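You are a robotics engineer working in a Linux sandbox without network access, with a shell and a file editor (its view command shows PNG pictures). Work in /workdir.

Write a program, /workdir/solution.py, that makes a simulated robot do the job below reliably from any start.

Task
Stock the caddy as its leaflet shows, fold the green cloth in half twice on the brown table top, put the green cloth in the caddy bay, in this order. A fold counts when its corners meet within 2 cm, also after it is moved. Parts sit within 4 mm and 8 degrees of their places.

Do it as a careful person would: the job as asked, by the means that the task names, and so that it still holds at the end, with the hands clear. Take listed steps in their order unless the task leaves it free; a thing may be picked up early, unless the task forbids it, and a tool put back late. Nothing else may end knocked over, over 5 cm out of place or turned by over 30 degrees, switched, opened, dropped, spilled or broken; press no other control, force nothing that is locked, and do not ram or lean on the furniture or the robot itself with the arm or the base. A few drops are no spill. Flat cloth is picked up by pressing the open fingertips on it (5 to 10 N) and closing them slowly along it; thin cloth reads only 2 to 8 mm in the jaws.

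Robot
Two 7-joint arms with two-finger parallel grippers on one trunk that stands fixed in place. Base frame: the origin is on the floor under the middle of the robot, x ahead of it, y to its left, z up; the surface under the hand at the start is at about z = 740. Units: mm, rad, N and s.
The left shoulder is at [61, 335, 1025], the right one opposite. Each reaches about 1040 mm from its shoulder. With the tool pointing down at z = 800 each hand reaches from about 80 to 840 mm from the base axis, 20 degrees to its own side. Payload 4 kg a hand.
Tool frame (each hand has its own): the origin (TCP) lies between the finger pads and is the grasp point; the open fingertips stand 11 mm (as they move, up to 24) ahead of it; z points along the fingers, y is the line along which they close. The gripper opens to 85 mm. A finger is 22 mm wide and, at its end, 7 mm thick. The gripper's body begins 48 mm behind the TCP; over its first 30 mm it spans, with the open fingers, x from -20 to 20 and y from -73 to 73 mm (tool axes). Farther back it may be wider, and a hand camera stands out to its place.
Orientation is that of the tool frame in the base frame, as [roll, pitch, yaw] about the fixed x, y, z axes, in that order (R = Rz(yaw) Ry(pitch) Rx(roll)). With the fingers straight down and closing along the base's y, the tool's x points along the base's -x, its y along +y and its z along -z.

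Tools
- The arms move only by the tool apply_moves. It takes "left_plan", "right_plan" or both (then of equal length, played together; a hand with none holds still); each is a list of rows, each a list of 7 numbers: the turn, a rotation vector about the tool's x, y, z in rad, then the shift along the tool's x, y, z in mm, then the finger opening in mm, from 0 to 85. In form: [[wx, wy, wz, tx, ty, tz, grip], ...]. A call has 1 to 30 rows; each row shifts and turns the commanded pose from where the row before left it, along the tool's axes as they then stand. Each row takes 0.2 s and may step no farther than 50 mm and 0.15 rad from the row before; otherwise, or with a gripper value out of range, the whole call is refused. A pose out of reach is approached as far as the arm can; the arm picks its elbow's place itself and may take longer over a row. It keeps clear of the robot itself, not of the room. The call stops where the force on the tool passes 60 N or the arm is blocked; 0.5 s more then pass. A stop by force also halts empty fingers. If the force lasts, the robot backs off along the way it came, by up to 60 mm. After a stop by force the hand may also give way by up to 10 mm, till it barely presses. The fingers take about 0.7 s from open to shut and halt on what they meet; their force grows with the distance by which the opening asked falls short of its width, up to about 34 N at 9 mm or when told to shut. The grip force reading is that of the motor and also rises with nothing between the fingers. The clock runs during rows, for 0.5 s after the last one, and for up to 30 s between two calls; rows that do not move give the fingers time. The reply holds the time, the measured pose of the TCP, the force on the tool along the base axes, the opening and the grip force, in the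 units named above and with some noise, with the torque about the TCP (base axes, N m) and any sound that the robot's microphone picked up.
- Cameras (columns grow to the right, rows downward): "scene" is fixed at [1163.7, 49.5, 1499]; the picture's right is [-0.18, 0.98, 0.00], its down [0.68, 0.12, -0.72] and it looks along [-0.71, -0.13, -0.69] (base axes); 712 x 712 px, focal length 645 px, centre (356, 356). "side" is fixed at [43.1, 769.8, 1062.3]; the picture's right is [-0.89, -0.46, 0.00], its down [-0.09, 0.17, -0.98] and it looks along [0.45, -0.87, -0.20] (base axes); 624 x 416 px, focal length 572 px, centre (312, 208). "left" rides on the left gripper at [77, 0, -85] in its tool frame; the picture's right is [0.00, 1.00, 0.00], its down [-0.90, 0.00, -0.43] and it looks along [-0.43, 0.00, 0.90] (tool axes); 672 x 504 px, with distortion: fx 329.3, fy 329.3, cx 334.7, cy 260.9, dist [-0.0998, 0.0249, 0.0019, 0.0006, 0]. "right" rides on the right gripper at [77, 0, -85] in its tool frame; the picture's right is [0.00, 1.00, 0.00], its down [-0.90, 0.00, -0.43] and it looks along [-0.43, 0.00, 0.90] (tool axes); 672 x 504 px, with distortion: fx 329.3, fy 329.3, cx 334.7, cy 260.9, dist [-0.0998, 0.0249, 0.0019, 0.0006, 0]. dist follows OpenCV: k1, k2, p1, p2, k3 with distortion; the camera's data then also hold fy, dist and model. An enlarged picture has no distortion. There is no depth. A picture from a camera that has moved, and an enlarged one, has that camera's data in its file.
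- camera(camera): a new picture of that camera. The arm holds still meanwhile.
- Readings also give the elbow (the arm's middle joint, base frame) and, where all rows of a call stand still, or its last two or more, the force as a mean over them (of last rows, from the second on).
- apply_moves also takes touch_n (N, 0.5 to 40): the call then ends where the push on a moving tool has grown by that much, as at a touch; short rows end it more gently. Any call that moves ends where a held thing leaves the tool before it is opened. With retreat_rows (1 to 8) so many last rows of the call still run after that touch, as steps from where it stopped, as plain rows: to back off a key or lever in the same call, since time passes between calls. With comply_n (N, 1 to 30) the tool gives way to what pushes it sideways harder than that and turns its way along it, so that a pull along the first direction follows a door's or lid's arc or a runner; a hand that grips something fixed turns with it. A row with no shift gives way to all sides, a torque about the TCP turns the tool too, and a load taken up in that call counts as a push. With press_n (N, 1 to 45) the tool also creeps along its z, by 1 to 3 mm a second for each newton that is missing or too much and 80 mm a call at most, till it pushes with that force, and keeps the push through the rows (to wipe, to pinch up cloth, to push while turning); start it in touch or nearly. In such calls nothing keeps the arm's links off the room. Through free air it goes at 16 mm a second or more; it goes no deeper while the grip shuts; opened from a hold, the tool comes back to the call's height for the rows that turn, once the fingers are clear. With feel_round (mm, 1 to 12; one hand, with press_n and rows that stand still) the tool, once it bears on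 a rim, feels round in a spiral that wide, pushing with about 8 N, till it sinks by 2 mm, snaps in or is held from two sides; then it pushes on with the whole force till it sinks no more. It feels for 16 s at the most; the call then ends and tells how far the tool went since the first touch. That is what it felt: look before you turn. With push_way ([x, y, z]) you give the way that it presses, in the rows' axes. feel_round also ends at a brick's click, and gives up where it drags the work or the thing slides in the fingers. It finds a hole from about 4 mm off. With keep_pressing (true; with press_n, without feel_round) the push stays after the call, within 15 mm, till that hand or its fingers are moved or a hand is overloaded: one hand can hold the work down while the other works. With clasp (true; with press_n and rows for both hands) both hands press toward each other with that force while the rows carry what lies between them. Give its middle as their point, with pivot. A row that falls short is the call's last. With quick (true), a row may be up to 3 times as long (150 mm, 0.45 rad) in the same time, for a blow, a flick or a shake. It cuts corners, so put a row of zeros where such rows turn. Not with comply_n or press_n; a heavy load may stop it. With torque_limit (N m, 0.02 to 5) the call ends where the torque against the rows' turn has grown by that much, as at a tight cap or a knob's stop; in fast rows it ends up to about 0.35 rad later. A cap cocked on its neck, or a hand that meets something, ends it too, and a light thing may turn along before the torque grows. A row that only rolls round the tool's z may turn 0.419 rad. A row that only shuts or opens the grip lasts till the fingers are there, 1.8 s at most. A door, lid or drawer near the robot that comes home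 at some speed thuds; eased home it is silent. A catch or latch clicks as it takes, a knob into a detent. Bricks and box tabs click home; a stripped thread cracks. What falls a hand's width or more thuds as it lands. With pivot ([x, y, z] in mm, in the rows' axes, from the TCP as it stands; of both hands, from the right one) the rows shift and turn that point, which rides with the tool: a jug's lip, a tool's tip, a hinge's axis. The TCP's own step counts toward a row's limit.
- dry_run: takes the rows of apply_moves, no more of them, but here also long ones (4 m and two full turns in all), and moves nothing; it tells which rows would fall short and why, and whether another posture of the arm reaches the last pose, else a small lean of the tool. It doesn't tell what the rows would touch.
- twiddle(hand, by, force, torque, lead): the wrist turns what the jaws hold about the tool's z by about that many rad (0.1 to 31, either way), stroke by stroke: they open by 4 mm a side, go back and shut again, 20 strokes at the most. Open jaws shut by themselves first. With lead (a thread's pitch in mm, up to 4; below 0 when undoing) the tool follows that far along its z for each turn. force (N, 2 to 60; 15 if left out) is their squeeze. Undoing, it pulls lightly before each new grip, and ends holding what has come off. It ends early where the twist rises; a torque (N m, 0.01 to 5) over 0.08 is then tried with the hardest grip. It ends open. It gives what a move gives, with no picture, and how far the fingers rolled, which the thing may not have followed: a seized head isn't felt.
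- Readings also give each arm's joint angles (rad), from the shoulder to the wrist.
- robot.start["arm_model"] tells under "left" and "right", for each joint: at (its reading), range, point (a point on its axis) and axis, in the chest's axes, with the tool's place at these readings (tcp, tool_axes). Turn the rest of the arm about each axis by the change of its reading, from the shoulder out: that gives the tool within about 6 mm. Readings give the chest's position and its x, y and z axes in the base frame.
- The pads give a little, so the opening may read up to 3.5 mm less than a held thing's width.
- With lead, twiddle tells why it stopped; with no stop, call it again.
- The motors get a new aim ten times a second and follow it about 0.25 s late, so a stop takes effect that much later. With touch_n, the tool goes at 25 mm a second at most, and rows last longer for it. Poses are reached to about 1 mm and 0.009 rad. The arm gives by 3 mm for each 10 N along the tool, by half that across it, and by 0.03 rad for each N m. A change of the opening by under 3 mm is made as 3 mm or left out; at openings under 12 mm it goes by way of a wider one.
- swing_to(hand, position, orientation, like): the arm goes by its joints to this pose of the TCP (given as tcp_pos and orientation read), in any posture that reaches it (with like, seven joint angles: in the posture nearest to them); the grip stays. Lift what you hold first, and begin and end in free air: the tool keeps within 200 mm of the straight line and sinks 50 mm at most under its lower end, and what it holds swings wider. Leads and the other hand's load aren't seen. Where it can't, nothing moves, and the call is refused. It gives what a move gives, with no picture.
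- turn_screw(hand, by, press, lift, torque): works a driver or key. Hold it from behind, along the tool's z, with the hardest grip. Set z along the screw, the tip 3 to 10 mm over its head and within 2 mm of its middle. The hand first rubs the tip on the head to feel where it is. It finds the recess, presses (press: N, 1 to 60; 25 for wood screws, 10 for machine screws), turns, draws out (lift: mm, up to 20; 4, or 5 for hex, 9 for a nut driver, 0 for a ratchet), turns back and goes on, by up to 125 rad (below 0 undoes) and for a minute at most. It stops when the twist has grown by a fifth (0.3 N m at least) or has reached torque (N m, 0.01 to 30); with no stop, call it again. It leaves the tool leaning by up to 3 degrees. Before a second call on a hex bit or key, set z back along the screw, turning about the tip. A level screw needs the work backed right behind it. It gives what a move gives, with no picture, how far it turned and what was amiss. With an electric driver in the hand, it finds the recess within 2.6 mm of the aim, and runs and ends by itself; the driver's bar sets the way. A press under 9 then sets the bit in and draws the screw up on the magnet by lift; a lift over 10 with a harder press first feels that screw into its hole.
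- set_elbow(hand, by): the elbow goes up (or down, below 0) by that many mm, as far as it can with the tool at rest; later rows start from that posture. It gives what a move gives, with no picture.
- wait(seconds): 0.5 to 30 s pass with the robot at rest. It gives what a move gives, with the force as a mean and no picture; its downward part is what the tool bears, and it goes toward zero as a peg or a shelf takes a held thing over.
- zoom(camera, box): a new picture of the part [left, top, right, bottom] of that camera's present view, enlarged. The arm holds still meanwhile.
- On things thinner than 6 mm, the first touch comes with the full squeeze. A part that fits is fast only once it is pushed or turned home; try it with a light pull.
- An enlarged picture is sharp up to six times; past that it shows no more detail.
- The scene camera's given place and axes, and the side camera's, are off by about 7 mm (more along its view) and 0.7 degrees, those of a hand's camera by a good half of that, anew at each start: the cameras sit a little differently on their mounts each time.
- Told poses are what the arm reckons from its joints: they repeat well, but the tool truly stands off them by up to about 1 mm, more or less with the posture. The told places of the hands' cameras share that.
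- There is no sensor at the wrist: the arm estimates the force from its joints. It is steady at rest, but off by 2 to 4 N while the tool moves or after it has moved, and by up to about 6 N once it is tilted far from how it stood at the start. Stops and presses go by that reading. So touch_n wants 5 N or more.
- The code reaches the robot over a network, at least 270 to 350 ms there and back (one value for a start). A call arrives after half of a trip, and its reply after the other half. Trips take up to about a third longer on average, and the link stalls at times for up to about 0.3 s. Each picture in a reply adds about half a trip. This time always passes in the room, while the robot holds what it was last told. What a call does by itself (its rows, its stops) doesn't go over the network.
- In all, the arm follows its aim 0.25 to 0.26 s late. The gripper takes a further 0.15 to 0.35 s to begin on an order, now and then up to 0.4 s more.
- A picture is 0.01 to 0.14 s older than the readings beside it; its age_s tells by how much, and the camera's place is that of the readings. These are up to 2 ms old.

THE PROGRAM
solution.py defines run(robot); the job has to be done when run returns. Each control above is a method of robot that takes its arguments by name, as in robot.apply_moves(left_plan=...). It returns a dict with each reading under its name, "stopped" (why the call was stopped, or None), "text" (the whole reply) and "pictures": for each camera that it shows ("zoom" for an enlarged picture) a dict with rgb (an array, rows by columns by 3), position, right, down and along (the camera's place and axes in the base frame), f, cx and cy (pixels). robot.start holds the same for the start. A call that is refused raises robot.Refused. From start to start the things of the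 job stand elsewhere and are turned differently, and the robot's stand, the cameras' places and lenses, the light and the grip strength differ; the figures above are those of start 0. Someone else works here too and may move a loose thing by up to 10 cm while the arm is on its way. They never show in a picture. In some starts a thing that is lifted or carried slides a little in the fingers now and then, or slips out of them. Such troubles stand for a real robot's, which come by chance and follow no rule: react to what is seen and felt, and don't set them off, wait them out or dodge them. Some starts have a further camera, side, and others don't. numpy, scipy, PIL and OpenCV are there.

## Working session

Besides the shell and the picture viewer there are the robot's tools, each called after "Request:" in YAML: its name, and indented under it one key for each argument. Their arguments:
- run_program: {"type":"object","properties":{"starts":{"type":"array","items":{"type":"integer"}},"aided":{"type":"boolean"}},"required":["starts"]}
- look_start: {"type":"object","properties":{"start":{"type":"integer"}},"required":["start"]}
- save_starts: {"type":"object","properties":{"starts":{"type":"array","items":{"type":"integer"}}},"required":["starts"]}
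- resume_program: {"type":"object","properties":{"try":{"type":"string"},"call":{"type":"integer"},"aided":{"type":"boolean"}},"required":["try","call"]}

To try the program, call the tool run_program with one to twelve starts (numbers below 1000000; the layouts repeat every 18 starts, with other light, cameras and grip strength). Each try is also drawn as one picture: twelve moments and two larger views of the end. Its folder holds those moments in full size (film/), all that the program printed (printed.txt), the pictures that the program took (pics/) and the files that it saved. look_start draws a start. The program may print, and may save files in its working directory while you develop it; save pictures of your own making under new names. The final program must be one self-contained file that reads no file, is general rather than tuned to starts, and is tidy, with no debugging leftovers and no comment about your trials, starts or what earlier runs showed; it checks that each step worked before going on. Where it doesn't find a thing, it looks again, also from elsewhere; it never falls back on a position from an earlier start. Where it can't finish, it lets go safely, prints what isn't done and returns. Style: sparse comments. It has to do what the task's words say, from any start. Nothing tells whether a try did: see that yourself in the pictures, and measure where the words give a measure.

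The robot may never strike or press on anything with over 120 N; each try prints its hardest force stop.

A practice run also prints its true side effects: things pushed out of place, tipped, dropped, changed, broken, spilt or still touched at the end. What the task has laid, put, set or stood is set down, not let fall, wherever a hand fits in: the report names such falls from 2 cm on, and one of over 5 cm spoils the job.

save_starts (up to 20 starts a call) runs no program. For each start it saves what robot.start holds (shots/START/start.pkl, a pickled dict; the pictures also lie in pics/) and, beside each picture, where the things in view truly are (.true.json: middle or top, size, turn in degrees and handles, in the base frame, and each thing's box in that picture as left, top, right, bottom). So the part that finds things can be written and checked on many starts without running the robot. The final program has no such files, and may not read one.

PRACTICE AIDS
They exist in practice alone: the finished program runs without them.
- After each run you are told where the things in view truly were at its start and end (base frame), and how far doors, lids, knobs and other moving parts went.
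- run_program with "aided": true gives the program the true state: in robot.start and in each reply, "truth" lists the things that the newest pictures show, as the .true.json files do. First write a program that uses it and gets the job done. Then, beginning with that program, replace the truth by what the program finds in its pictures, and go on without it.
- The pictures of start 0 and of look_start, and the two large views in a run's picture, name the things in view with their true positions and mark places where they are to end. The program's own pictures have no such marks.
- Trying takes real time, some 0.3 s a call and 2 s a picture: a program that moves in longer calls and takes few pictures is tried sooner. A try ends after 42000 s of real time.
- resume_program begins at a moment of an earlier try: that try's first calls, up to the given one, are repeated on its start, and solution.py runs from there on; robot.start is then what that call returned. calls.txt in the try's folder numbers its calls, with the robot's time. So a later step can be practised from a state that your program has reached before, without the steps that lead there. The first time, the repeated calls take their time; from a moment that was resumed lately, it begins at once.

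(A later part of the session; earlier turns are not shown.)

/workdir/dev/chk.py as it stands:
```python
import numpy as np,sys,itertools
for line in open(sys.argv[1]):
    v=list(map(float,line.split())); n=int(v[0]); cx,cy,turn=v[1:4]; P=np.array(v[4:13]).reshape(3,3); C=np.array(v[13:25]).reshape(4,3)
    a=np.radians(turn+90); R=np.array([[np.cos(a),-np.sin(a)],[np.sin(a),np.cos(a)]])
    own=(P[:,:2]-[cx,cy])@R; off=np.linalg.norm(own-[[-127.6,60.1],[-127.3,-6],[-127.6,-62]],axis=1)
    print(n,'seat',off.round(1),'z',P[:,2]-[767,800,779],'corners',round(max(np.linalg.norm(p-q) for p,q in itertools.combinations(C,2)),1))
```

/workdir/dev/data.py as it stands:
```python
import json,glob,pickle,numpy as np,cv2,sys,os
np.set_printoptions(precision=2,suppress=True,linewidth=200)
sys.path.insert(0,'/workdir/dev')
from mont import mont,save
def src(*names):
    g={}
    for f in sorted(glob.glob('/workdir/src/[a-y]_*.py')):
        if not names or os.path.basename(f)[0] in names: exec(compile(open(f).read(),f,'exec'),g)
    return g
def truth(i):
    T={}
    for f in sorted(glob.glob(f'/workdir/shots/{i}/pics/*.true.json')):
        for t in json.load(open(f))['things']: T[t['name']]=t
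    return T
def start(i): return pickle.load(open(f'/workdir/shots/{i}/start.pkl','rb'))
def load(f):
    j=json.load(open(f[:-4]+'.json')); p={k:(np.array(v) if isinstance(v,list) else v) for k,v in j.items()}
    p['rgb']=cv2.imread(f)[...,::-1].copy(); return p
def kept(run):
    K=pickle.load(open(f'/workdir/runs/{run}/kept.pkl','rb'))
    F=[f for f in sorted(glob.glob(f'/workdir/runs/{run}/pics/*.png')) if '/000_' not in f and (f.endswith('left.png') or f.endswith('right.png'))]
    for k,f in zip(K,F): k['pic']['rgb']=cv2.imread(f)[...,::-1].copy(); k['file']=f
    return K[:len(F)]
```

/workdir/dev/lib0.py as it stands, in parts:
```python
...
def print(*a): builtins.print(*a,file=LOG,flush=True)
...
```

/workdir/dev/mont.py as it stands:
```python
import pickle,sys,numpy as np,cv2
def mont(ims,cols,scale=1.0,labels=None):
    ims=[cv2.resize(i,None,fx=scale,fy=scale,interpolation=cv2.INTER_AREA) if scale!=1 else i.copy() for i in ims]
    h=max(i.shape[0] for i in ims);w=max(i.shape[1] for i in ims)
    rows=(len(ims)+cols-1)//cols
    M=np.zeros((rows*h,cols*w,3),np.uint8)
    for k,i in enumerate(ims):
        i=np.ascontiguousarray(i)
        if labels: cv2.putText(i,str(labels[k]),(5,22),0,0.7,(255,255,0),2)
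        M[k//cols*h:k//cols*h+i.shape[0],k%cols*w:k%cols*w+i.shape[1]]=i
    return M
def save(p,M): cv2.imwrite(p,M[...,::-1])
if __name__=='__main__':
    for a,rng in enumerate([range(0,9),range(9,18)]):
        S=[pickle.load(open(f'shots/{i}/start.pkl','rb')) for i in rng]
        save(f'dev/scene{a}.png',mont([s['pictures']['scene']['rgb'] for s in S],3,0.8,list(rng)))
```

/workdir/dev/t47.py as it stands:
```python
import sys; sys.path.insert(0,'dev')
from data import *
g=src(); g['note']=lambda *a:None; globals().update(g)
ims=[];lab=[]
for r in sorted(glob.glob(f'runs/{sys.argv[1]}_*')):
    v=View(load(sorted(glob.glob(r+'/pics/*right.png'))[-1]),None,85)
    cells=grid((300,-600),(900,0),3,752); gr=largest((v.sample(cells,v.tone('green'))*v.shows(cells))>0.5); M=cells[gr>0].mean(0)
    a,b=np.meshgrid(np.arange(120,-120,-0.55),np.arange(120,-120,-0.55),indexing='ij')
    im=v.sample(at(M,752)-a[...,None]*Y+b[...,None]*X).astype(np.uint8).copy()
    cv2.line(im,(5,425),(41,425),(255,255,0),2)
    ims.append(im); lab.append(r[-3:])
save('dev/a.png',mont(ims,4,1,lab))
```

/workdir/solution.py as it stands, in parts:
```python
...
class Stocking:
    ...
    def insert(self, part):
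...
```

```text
truly, parts that move: white mailer front wall turns from 90 (shut) to 0 (open) degrees: 0 at the start, 0 to 0 on the way, 0 at the end; white mailer right front ear turns from 90 (shut) to 0 (open) degrees: -0 at the start, -0 to -0 on the way, -0 at the end; white mailer right outer wall turns from 90 (shut) to 0 (open) degrees: -0 at the start, -0 to -0 on the way, -0 at the end; white mailer right wall top turns from 90 (shut) to 0 (open) degrees: 0 at the start, 0 to 0 on the way, 0 at the end; white mailer right inner wall turns from 90 (shut) to 0 (open) degrees: 0 at the start, 0 to 0 on the way, 0 at the end; white mailer back wall turns from 90 (shut) to 0 (open) degrees: -0 at the start, -0 to -0 on the way, -0 at the end; white mailer right back ear turns from 90 (shut) to 0 (open) degrees: 0 at the start, 0 to 0 on the way, 0 at the end; white mailer lid turns from 90 (shut) to 0 (open) degrees: -0 at the start, -0 to -0 on the way, -0 at the end

start 432: the program ran to its end; ended at 305 s after 132 calls; force stops 0; side effects: none; picture: runs/046_start432/film.png
truly, at the start (base frame, mm): blue caddy middle [570.0, -308.0, 773.0], turned -90.0 degrees; filler tub middle [717.0, -26.0, 761.0], turned 116.0 degrees; roller sleeve middle [703.0, -115.0, 778.0], turned -26.0 degrees; stain bottle middle [401.0, -156.0, 773.0], turned 150.0 degrees; green cloth middle [547.0, 122.0, 741.0], its own corners [[386.0, -67.0, 741.0], [691.0, -67.0, 741.0], [699.0, 298.0, 741.0], [394.0, 298.0, 741.0]], 100% lying open; brown table top top [680.0, 225.0, 740.0], turned -90.0 degrees; caddy bay top [605.0, -308.0, 746.0], turned -90.0 degrees; white mailer right inner wall middle [490.0, 387.0, 741.0], turned to 0.0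 degrees (shut 90.0, open 0.0); white mailer right wall top middle [490.0, 419.0, 741.0], turned to 0.0 degrees (shut 90.0, open 0.0); white mailer right outer wall middle [490.0, 452.0, 741.0], turned to -0.0 degrees (shut 90.0, open 0.0); white mailer right back ear middle [574.0, 460.0, 741.0], turned to 0.0 degrees (shut 90.0, open 0.0); white mailer right front ear middle [405.0, 460.0, 741.0], turned to -0.0 degrees (shut 90.0, open 0.0); white mailer right lid wing middle [661.0, 472.0, 741.0], turned to 0.0 degrees (shut 90.0, open 0.0)
truly, at the end (base frame, mm): blue caddy middle [571.0, -308.0, 773.0], turned -90.0 degrees; filler tub middle [443.0, -249.0, 767.0], turned -78.0 degrees; roller sleeve middle [443.0, -316.0, 800.0], turned -106.0 degrees; stain bottle middle [445.0, -372.0, 779.0], turned -151.0 degrees; green cloth middle [613.0, -311.0, 755.0], its own corners [[692.0, -232.0, 749.0], [685.0, -239.0, 752.0], [691.0, -231.0, 747.0], [684.0, -232.0, 749.0]], 25% lying open; brown table top top [680.0, 225.0, 740.0], turned -90.0 degrees; caddy bay top [606.0, -308.0, 746.0], turned -90.0 degrees; white mailer right front ear middle [405.0, 460.0, 741.0], turned to -0.0 degrees (shut 90.0, open 0.0); white mailer front wall middle [404.0, 570.0, 741.0], turned to 0.0 degrees (shut 90.0, open 0.0); white mailer right outer wall middle [490.0, 452.0, 741.0], turned to -0.0 degrees (shut 90.0, open 0.0); white mailer right wall top middle [490.0, 419.0, 741.0], turned to 0.0 degrees (shut 90.0, open 0.0); white mailer middle [490.0, 570.0, 741.0], turned -90.0 degrees; white mailer right inner wall middle [490.0, 387.0, 741.0], turned to 0.0 degrees (shut 90.0, open 0.0); white mailer right back ear middle [574.0, 460.0, 741.0], turned to 0.0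 degrees (shut 90.0, open 0.0); white mailer left front ear middle [405.0, 680.0, 741.0], turned to -0.0 degrees (shut 90.0, open 0.0); white mailer back wall middle [576.0, 570.0, 741.0], turned to -0.0 degrees (shut 90.0, open 0.0)
truly, parts that move: white mailer right inner wall turns from 90 (shut) to 0 (open) degrees: 0 at the start, 0 to 0 on the way, 0 at the end; white mailer right wall top turns from 90 (shut) to 0 (open) degrees: 0 at the start, 0 to 0 on the way, 0 at the end; white mailer right outer wall turns from 90 (shut) to 0 (open) degrees: -0 at the start, -0 to -0 on the way, -0 at the end; white mailer right back ear turns from 90 (shut) to 0 (open) degrees: 0 at the start, 0 to 0 on the way, 0 at the end; white mailer right front ear turns from 90 (shut) to 0 (open) degrees: -0 at the start, -0 to -0 on the way, -0 at the end; white mailer right lid wing turns from 90 (shut) to 0 (open) degrees: 0 at the start, 0 to 0 on the way, 0 at the end; white mailer front wall turns from 90 (shut) to 0 (open) degrees: 0 at the start, 0 to 0 on the way, 0 at the end; white mailer back wall turns from 90 (shut) to 0 (open) degrees: -0 at the start, -0 to -0 on the way, -0 at the end

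start 433: the program ran to its end; ended at 318 s after 143 calls; force stops 0; side effects: none; picture: runs/046_start433/film.png
truly, at the start (base frame, mm): blue caddy middle [617.0, -213.0, 773.0], turned -86.0 degrees; filler tub middle [536.0, -36.0, 761.0], turned -29.0 degrees; roller sleeve middle [692.0, -16.0, 778.0], turned 94.0 degrees; stain bottle middle [608.0, -17.0, 773.0], turned 150.0 degrees; green cloth middle [673.0, 227.0, 742.0], its own corners [[555.0, 15.0, 741.0], [810.0, 69.0, 741.0], [796.0, 418.0, 742.0], [495.0, 375.0, 741.0]], 99% lying open; brown table top top [780.0, 325.0, 740.0], turned -90.0 degrees; caddy bay top [652.0, -211.0, 746.0], turned -86.0 degrees; white mailer right inner wall middle [590.0, 487.0, 741.0], turned to 0.0 degrees (shut 90.0, open 0.0); white mailer right wall top middle [590.0, 519.0, 741.0], turned to 0.0 degrees (shut 90.0, open 0.0); white mailer right front ear middle [505.0, 560.0, 741.0], turned to -0.0 degrees (shut 90.0, open 0.0); white mailer right outer wall middle [590.0, 552.0, 741.0], turned to -0.0 degrees (shut 90.0, open 0.0)
truly, at the end (base frame, mm): blue caddy middle [617.0, -213.0, 773.0], turned -86.0 degrees; filler tub middle [485.0, -163.0, 767.0], turned -78.0 degrees; roller sleeve middle [491.0, -229.0, 800.0], turned 68.0 degrees; stain bottle middle [494.0, -285.0, 779.0], turned -146.0 degrees; green cloth middle [661.0, -218.0, 753.0], its own corners [[732.0, -131.0, 752.0], [725.0, -137.0, 753.0], [728.0, -124.0, 747.0], [723.0, -125.0, 749.0]], 28% lying open; brown table top top [780.0, 325.0, 740.0], turned -90.0 degrees; caddy bay top [652.0, -211.0, 746.0], turned -86.0 degrees; white mailer right front ear middle [505.0, 560.0, 741.0], turned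 to -0.0 degrees (shut 90.0, open 0.0); white mailer right inner wall middle [590.0, 487.0, 741.0], turned to 0.0 degrees (shut 90.0, open 0.0); white mailer right wall top middle [590.0, 519.0, 741.0], turned to 0.0 degrees (shut 90.0, open 0.0); white mailer right outer wall middle [590.0, 552.0, 741.0], turned to -0.0 degrees (shut 90.0, open 0.0); white mailer front wall middle [504.0, 670.0, 741.0], turned to 0.0 degrees (shut 90.0, open 0.0); white mailer middle [590.0, 670.0, 741.0], turned -90.0 degrees; white mailer right back ear middle [674.0, 560.0, 741.0], turned to 0.0 degrees (shut 90.0, open 0.0); white mailer back wall middle [676.0, 670.0, 741.0], turned to -0.0 degrees (shut 90.0, open 0.0)
truly, parts that move: white mailer right inner wall turns from 90 (shut) to 0 (open) degrees: 0 at the start, 0 to 0 on the way, 0 at the end; white mailer right wall top turns from 90 (shut) to 0 (open) degrees: 0 at the start, 0 to 0 on the way, 0 at the end; white mailer right front ear turns from 90 (shut) to 0 (open) degrees: -0 at the start, -0 to -0 on the way, -0 at the end; white mailer right outer wall turns from 90 (shut) to 0 (open) degrees: -0 at the start, -0 to -0 on the way, -0 at the end; white mailer front wall turns from 90 (shut) to 0 (open) degrees: 0 at the start, 0 to 0 on the way, 0 at the end; white mailer right back ear turns from 90 (shut) to 0 (open) degrees: 0 at the start, 0 to 0 on the way, 0 at the end; white mailer back wall turns from 90 (shut) to 0 (open) degrees: -0 at the start, -0 to -0 on the way, -0 at the end; white mailer right lid wing turns from 90 (shut) to 0 (open) degrees: 0 at the start, 0 to 0 on the way, 0 at the end

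start 434: the program ran to its end; ended at 316 s after 136 calls; force stops 0; side effects: none; picture: runs/046_start434/film.png
truly, at the start (base frame, mm): blue caddy middle [559.0, -338.0, 773.0], turned 87.0 degrees; filler tub middle [486.0, -115.0, 761.0], turned -24.0 degrees; roller sleeve middle [725.0, -142.0, 778.0], turned 81.0 degrees; stain bottle middle [561.0, -146.0, 773.0], turned -150.0 degrees; green cloth middle [531.0, 128.0, 741.0], its own corners [[332.0, -22.0, 741.0], [630.0, -87.0, 741.0], [716.0, 267.0, 741.0], [418.0, 332.0, 741.0]], 100% lying open; brown table top top [680.0, 225.0, 740.0], turned -90.0 degrees; caddy bay top [524.0, -336.0, 746.0], turned 87.0 degrees; leaflet middle [874.0, -209.0, 873.0], turned -86.0 degrees; white mailer right inner wall middle [490.0, 387.0, 741.0], turned to 0.0 degrees (shut 90.0, open 0.0)
truly, at the end (base frame, mm): blue caddy middle [559.0, -350.0, 773.0], turned 83.0 degrees; filler tub middle [678.0, -425.0, 767.0], turned 89.0 degrees; roller sleeve middle [686.0, -359.0, 800.0], turned 147.0 degrees; stain bottle middle [692.0, -304.0, 779.0], turned 97.0 degrees; green cloth middle [537.0, -357.0, 756.0], its own corners [[613.0, -277.0, 750.0], [608.0, -286.0, 752.0], [611.0, -283.0, 747.0], [606.0, -284.0, 748.0]], 23% lying open; brown table top top [680.0, 225.0, 740.0], turned -90.0 degrees; caddy bay top [524.0, -346.0, 746.0], turned 83.0 degrees; white mailer right front ear middle [405.0, 460.0, 741.0], turned to -0.0 degrees (shut 90.0, open 0.0); white mailer front wall middle [404.0, 570.0, 741.0], turned to 0.0 degrees (shut 90.0, open 0.0); white mailer right outer wall middle [490.0, 452.0, 741.0], turned to -0.0 degrees (shut 90.0, open 0.0); white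 mailer right wall top middle [490.0, 419.0, 741.0], turned to 0.0 degrees (shut 90.0, open 0.0); white mailer middle [490.0, 570.0, 741.0], turned -90.0 degrees; white mailer right inner wall middle [490.0, 387.0, 741.0], turned to 0.0 degrees (shut 90.0, open 0.0); white mailer right back ear middle [575.0, 460.0, 741.0], turned to 0.0 degrees (shut 90.0, open 0.0); white mailer left front ear middle [405.0, 680.0, 741.0], turned to -0.0 degrees (shut 90.0, open 0.0); white mailer back wall middle [576.0, 570.0, 741.0], turned to -0.0 degrees (shut 90.0, open 0.0)
truly, parts that move: white mailer right inner wall turns from 90 (shut) to 0 (open) degrees: 0 at the start, 0 to 0 on the way, 0 at the end; white mailer right front ear turns from 90 (shut) to 0 (open) degrees: -0 at the start, -0 to -0 on the way, -0 at the end; white mailer front wall turns from 90 (shut) to 0 (open) degrees: 0 at the start, 0 to 0 on the way, 0 at the end; white mailer right outer wall turns from 90 (shut) to 0 (open) degrees: -0 at the start, -0 to -0 on the way, -0 at the end; white mailer right wall top turns from 90 (shut) to 0 (open) degrees: 0 at the start, 0 to 0 on the way, 0 at the end; white mailer right back ear turns from 90 (shut) to 0 (open) degrees: 0 at the start, 0 to 0 on the way, 0 at the end; white mailer left front ear turns from 90 (shut) to 0 (open) degrees: -0 at the start, -0 to -0 on the way, -0 at the end; white mailer back wall turns from 90 (shut) to 0 (open) degrees: -0 at the start, -0 to -0 on the way, -0 at the end

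start 435: the program ran to its end; ended at 303 s after 133 calls; force stops 0; side effects: none; picture: runs/046_start435/film.png
truly, at the start (base frame, mm): blue caddy middle [586.0, -272.0, 773.0], turned 98.0 degrees; filler tub middle [480.0, -79.0, 761.0], turned -69.0 degrees; roller sleeve middle [788.0, -63.0, 778.0], turned -115.0 degrees; stain bottle middle [580.0, -102.0, 773.0], turned 115.0 degrees; green cloth middle [553.0, 152.0, 741.0], its own corners [[400.0, -44.0, 741.0], [705.0, -30.0, 741.0], [697.0, 334.0, 741.0], [393.0, 321.0, 741.0]], 100% lying open; brown table top top [730.0, 275.0, 740.0], turned -90.0 degrees; caddy bay top [551.0, -276.0, 746.0], turned 98.0 degrees; white mailer right inner wall middle [540.0, 437.0, 741.0], turned to 0.0 degrees (shut 90.0, open 0.0); white mailer right wall top middle [540.0, 469.0, 741.0], turned to 0.0 degrees (shut 90.0, open 0.0)
truly, at the end (base frame, mm): blue caddy middle [586.0, -272.0, 773.0], turned 98.0 degrees; filler tub middle [721.0, -313.0, 767.0], turned 44.0 degrees; roller sleeve middle [710.0, -248.0, 800.0], turned 164.0 degrees; stain bottle middle [703.0, -193.0, 779.0], turned -1.0 degrees; green cloth middle [560.0, -280.0, 756.0], its own corners [[625.0, -189.0, 747.0], [617.0, -197.0, 753.0], [619.0, -191.0, 747.0], [613.0, -193.0, 749.0]], 24% lying open; brown table top top [730.0, 275.0, 740.0], turned -90.0 degrees; caddy bay top [551.0, -276.0, 746.0], turned 98.0 degrees; white mailer right front ear middle [455.0, 510.0, 741.0], turned to -0.0 degrees (shut 90.0, open 0.0); white mailer front wall middle [454.0, 620.0, 741.0], turned to 0.0 degrees (shut 90.0, open 0.0); white mailer right wall top middle [540.0, 469.0, 741.0], turned to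 0.0 degrees (shut 90.0, open 0.0); white mailer right outer wall middle [540.0, 502.0, 741.0], turned to -0.0 degrees (shut 90.0, open 0.0); white mailer right inner wall middle [540.0, 437.0, 741.0], turned to 0.0 degrees (shut 90.0, open 0.0); white mailer middle [540.0, 620.0, 741.0], turned -90.0 degrees; white mailer right back ear middle [624.0, 510.0, 741.0], turned to 0.0 degrees (shut 90.0, open 0.0); white mailer left front ear middle [455.0, 730.0, 741.0], turned to -0.0 degrees (shut 90.0, open 0.0); white mailer back wall middle [626.0, 620.0, 741.0], turned to -0.0 degrees (shut 90.0, open 0.0)
truly, parts that move: white mailer right inner wall turns from 90 (shut) to 0 (open) degrees: 0 at the start, 0 to 0 on the way, 0 at the end; white mailer right wall top turns from 90 (shut) to 0 (open) degrees: 0 at the start, 0 to 0 on the way, 0 at the end; white mailer right front ear turns from 90 (shut) to 0 (open) degrees: -0 at the start, -0 to -0 on the way, -0 at the end; white mailer front wall turns from 90 (shut) to 0 (open) degrees: 0 at the start, 0 to 0 on the way, 0 at the end; white mailer right outer wall turns from 90 (shut) to 0 (open) degrees: -0 at the start, -0 to -0 on the way, -0 at the end; white mailer right back ear turns from 90 (shut) to 0 (open) degrees: 0 at the start, 0 to 0 on the way, 0 at the end; white mailer left front ear turns from 90 (shut) to 0 (open) degrees: -0 at the start, -0 to -0 on the way, -0 at the end; white mailer back wall turns from 90 (shut) to 0 (open) degrees: -0 at the start, -0 to -0 on the way, -0 at the end

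start 437: the program ran to its end; ended at 298 s after 131 calls; force stops 0; side effects: none; picture: runs/046_start437/film.png
truly, at the start (base frame, mm): blue caddy middle [610.0, -221.0, 773.0], turned -94.0 degrees; filler tub middle [632.0, -48.0, 761.0], turned -83.0 degrees; roller sleeve middle [514.0, -35.0, 778.0], turned -174.0 degrees; stain bottle middle [711.0, -20.0, 773.0], turned -94.0 degrees; green cloth middle [573.0, 241.0, 741.0], its own corners [[412.0, 51.0, 741.0], [717.0, 53.0, 741.0], [723.0, 418.0, 741.0], [418.0, 415.0, 741.0]], 100% lying open; brown table top top [730.0, 325.0, 740.0], turned -90.0 degrees; caddy bay top [645.0, -223.0, 746.0], turned -94.0 degrees; white mailer right inner wall middle [540.0, 487.0, 741.0], turned to 0.0 degrees (shut 90.0, open 0.0); white mailer right wall top middle [540.0, 519.0, 741.0], turned to 0.0 degrees (shut 90.0, open 0.0); white mailer right outer wall middle [540.0, 552.0, 741.0], turned to -0.0 degrees (shut 90.0, open 0.0)
truly, at the end (base frame, mm): blue caddy middle [610.0, -221.0, 773.0], turned -94.0 degrees; filler tub middle [486.0, -153.0, 767.0], turned -140.0 degrees; roller sleeve middle [481.0, -219.0, 800.0], turned 174.0 degrees; stain bottle middle [479.0, -276.0, 779.0], turned -39.0 degrees; green cloth middle [659.0, -231.0, 756.0], its own corners [[731.0, -151.0, 750.0], [725.0, -157.0, 752.0], [732.0, -152.0, 747.0], [725.0, -153.0, 749.0]], 22% lying open; brown table top top [730.0, 325.0, 740.0], turned -90.0 degrees; caddy bay top [645.0, -223.0, 746.0], turned -94.0 degrees; white mailer right front ear middle [455.0, 560.0, 741.0], turned to -0.0 degrees (shut 90.0, open 0.0); white mailer right inner wall middle [540.0, 487.0, 741.0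], turned to 0.0 degrees (shut 90.0, open 0.0); white mailer right wall top middle [540.0, 519.0, 741.0], turned to 0.0 degrees (shut 90.0, open 0.0); white mailer right outer wall middle [540.0, 552.0, 741.0], turned to -0.0 degrees (shut 90.0, open 0.0); white mailer front wall middle [454.0, 670.0, 741.0], turned to 0.0 degrees (shut 90.0, open 0.0); white mailer middle [540.0, 670.0, 741.0], turned -90.0 degrees; white mailer right back ear middle [625.0, 560.0, 741.0], turned to 0.0 degrees (shut 90.0, open 0.0); white mailer left front ear middle [455.0, 780.0, 741.0], turned to -0.0 degrees (shut 90.0, open 0.0); white mailer back wall middle [626.0, 670.0, 741.0], turned to -0.0 degrees (shut 90.0, open 0.0)
truly, parts that move: white mailer right inner wall turns from 90 (shut) to 0 (open) degrees: 0 at the start, 0 to 0 on the way, 0 at the end; white mailer right wall top turns from 90 (shut) to 0 (open) degrees: 0 at the start, 0 to 0 on the way, 0 at the end; white mailer right outer wall turns from 90 (shut) to 0 (open) degrees: -0 at the start, -0 to -0 on the way, -0 at the end; white mailer right front ear turns from 90 (shut) to 0 (open) degrees: -0 at the start, -0 to -0 on the way, -0 at the end; white mailer front wall turns from 90 (shut) to 0 (open) degrees: 0 at the start, 0 to 0 on the way, 0 at the end; white mailer right back ear turns from 90 (shut) to 0 (open) degrees: 0 at the start, 0 to 0 on the way, 0 at the end; white mailer left front ear turns from 90 (shut) to 0 (open) degrees: -0 at the start, -0 to -0 on the way, -0 at the end; white mailer back wall turns from 90 (shut) to 0 (open) degrees: -0 at the start, -0 to -0 on the way, -0 at the end
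```

```bash
cd /workdir; cat > dev/r046.txt <<'E'
421 538 -224 -89 409 -166 767 409 -234 800 412 -290 779 656 -146 750 648 -152 752 655 -145 747 649 -145 749
423 604 -321 -92 479 -257 767 475 -323 800 474 -379 779 727 -249 749 720 -256 752 726 -251 747 720 -253 749
424 552 -319 -88 424 -262 767 424 -329 800 427 -385 779 669 -240 750 662 -247 752 667 -241 747 662 -242 749
425 550 -361 -89 422 -303 767 423 -370 800 424 -427 779 669 -282 749 661 -290 752 667 -281 747 663 -283 749
429 565 -259 91 693 -318 767 692 -252 800 691 -196 779 616 -183 749 608 -188 752 611 -181 747 606 -182 749
430 568 -298 -94 444 -230 767 440 -296 800 436 -352 779 691 -229 750 684 -235 752 688 -227 747 683 -229 749
431 545 -367 -89 417 -310 767 418 -375 800 418 -432 779 665 -289 750 659 -298 752 665 -294 747 659 -294 749
432 571 -308 -90 443 -249 767 443 -316 800 445 -372 779 692 -232 749 685 -239 752 691 -231 747 684 -232 749
433 617 -213 -86 485 -163 767 491 -229 800 494 -285 779 732 -131 752 725 -137 753 728 -124 747 723 -125 749
434 559 -350 83 678 -425 767 686 -359 800 692 -304 779 613 -277 750 608 -286 752 611 -283 747 606 -284 748
435 586 -272 98 721 -313 767 710 -248 800 703 -193 779 625 -189 747 617 -197 753 619 -191 747 613 -193 749
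437 610 -221 -94 486 -153 767 481 -219 800 479 -276 779 731 -151 750 725 -157 752 732 -152 747 725 -153 749
E
python3 dev/chk.py dev/r046.txt; cat runs/046_*/printed.txt; python3 dev/t47.py 046; python3 -c "
import cv2; a=cv2.imread('/workdir/dev/a.png'); cv2.imwrite('/workdir/dev/b.png',cv2.resize(a,None,fx=.7,fy=.7,interpolation=cv2.INTER_AREA))"
python3 - <<'E'
import sys; sys.path.insert(0,'dev')
from data import *
ims=[];lab=[]
for s in (421,424,429,434):
    P=sorted(glob.glob(f'runs/046_start{s}/pics/*.png')); end=min(int(os.path.basename(f)[:3]) for f in P if 'scene' in f and '/000' not in f)
    F=[f for f in P if f.endswith('right.png') and 10<int(os.path.basename(f)[:3])<end]
    low=[f for f in F if load(f)['position'][2]<1045]
    print(s,len(F),len(low)); 
    ims+=[cv2.resize(load(f)['rgb'],(176,132),interpolation=cv2.INTER_AREA) for f in low]; lab+=[f'{s}:{os.path.basename(f)[1:3]}' for f in low]
    while len(ims)%10: ims.append(np.zeros_like(ims[0])); lab.append('')
save('dev/a.png',mont(ims,10,1,lab))
E
```

```text
421 seat [0.4 2.5 1.9] z [0. 0. 0.] corners 11.1
423 seat [0.7 1.6 0.6] z [0. 0. 0.] corners 10.3
424 seat [2.1 1.1 0.5] z [0. 0. 0.] corners 10.1
425 seat [0.6 0.8 1.9] z [0. 0. 0.] corners 11.9
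429 seat [1.3 1.2 1.3] z [0. 0. 0.] corners 10.0
430 seat [1.2 1.1 1.1] z [0. 0. 0.] corners 10.2
431 seat [1.1 0.3 0.9] z [0. 0. 0.] corners 11.0
432 seat [1.2 2.1 2.6] z [0. 0. 0.] corners 11.2
433 seat [1.2 1.3 1.3] z [0. 0. 0.] corners 14.6
434 seat [0.4 0.6 1.2] z [0. 0. 0.] corners 10.5
435 seat [0.8 1.3 0.7] z [0. 0. 0.] corners 12.8
437 seat [1.2 1.8 2.1] z [0. 0. 0.] corners 9.9
421 22 18
424 21 17
429 21 17
434 18 17
```

View /workdir/dev/b.png

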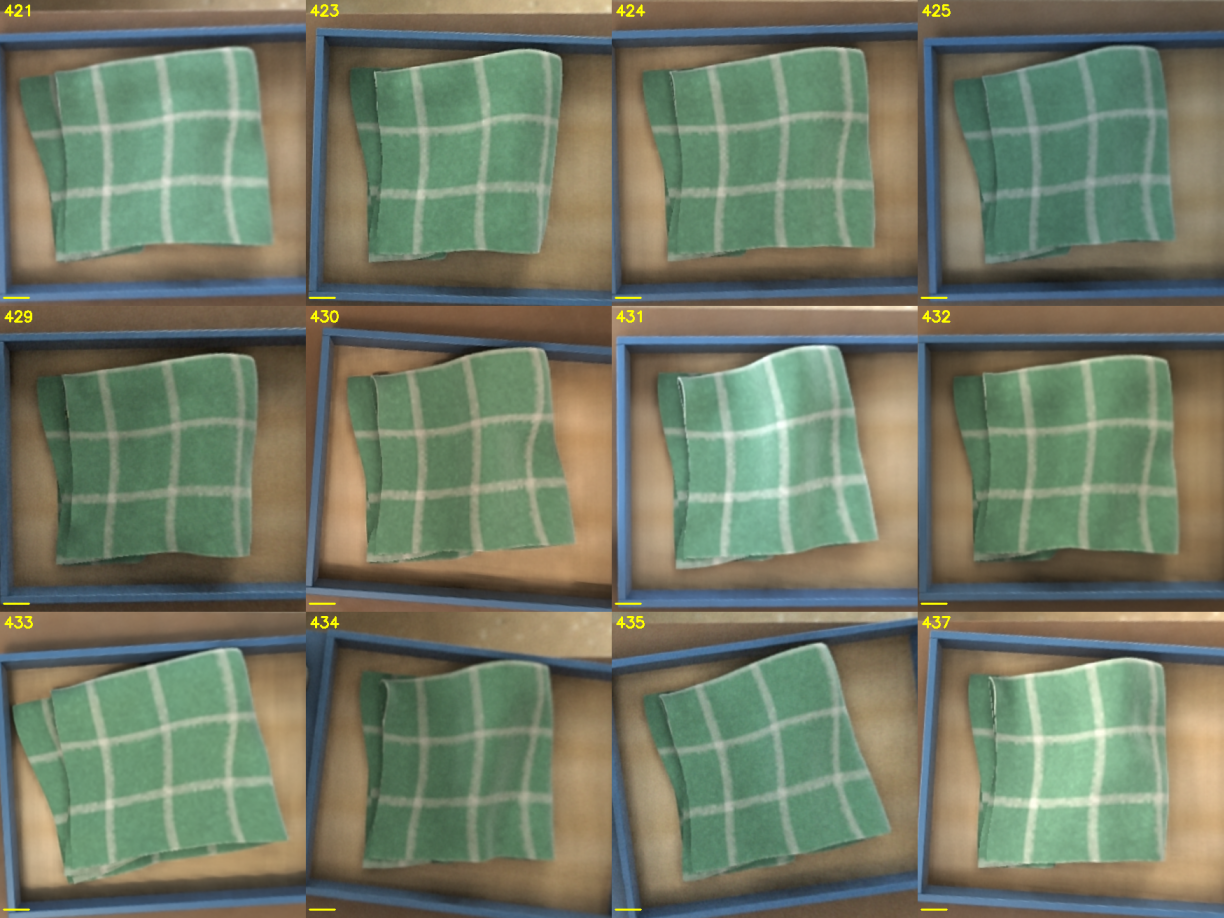

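View /workdir/dev/a.png

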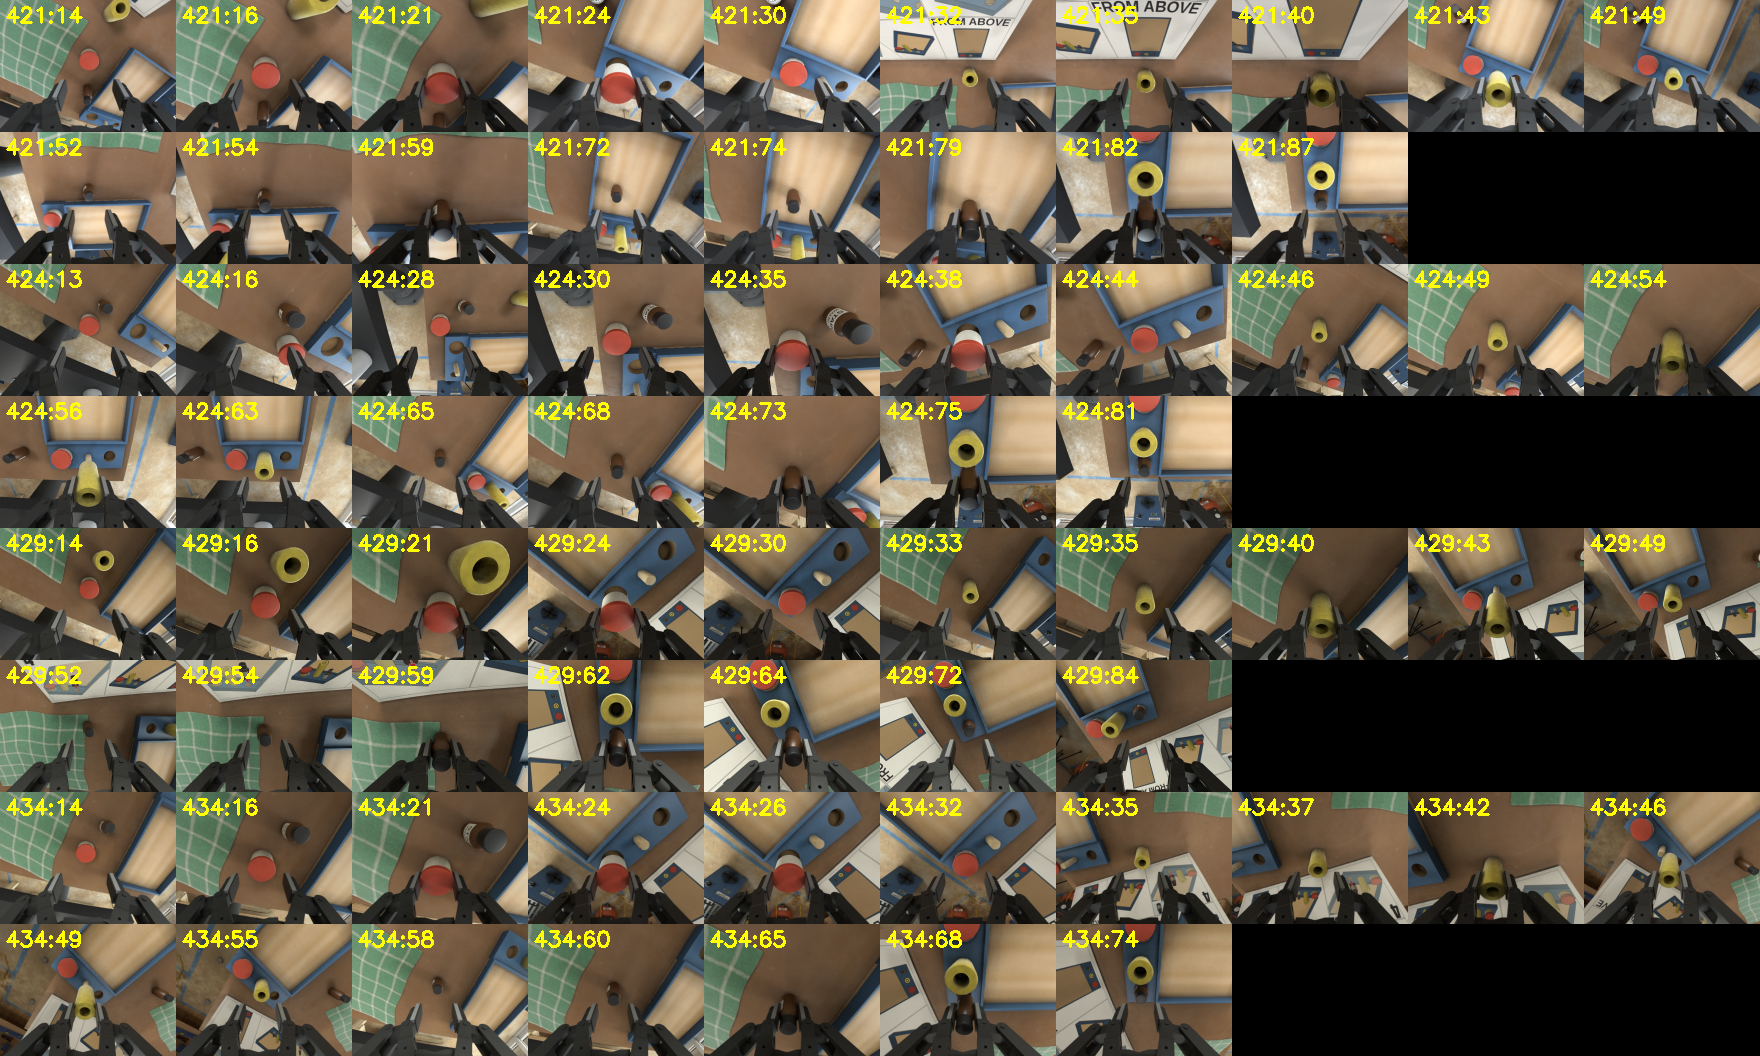

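```bash
cd /workdir; md5sum solution.py dev/final_046.py; wc -l solution.py; ls; ls -t dev | head -50; ls src; ls -t tries 2>/dev/null | head -20
```

```text
f206bdc1e1dbd3d6ab91f5550e13e761  solution.py
f206bdc1e1dbd3d6ab91f5550e13e761  dev/final_046.py
1524 solution.py
__pycache__
dev
pics
runs
shots
solution.py
src
start0
a.png
b.png
r046.txt
src_046
final_046.py
t72.py
r045.txt
src_045
final_045.py
t71.py
t70.py
r044.txt
src_044
final_044.py
g_fold_043.py
t69.py
t68.py
t67.py
x17.py
shim.py
src_042
t66.py
t65.py
t64.py
t63.py
t62.py
r042.txt
chk.py
final_042.py
t57_roller.pkl
t61.py
t60.pkl
t60.py
t59.py
res.sh
x16.py
t58.py
t57_stain.pkl
t57_filler.pkl
t57.py
t55_stain.pkl
t55_roller.pkl
t55_filler.pkl
t56.py
t55.py
t54.py
t53_filler.txt
t53.py
cases.py
src_040
a_head.py
b_view.py
c_caddy.py
d_parts.py
d_sheet.py
e_arm.py
f_stock.py
g_fold.py
h_main.py
```

```bash
cd /workdir; cat dev/r046.txt | head -80
```

```text
421 538 -224 -89 409 -166 767 409 -234 800 412 -290 779 656 -146 750 648 -152 752 655 -145 747 649 -145 749
423 604 -321 -92 479 -257 767 475 -323 800 474 -379 779 727 -249 749 720 -256 752 726 -251 747 720 -253 749
424 552 -319 -88 424 -262 767 424 -329 800 427 -385 779 669 -240 750 662 -247 752 667 -241 747 662 -242 749
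425 550 -361 -89 422 -303 767 423 -370 800 424 -427 779 669 -282 749 661 -290 752 667 -281 747 663 -283 749
429 565 -259 91 693 -318 767 692 -252 800 691 -196 779 616 -183 749 608 -188 752 611 -181 747 606 -182 749
430 568 -298 -94 444 -230 767 440 -296 800 436 -352 779 691 -229 750 684 -235 752 688 -227 747 683 -229 749
431 545 -367 -89 417 -310 767 418 -375 800 418 -432 779 665 -289 750 659 -298 752 665 -294 747 659 -294 749
432 571 -308 -90 443 -249 767 443 -316 800 445 -372 779 692 -232 749 685 -239 752 691 -231 747 684 -232 749
433 617 -213 -86 485 -163 767 491 -229 800 494 -285 779 732 -131 752 725 -137 753 728 -124 747 723 -125 749
434 559 -350 83 678 -425 767 686 -359 800 692 -304 779 613 -277 750 608 -286 752 611 -283 747 606 -284 748
435 586 -272 98 721 -313 767 710 -248 800 703 -193 779 625 -189 747 617 -197 753 619 -191 747 613 -193 749
437 610 -221 -94 486 -153 767 481 -219 800 479 -276 779 731 -151 750 725 -157 752 732 -152 747 725 -153 749
```

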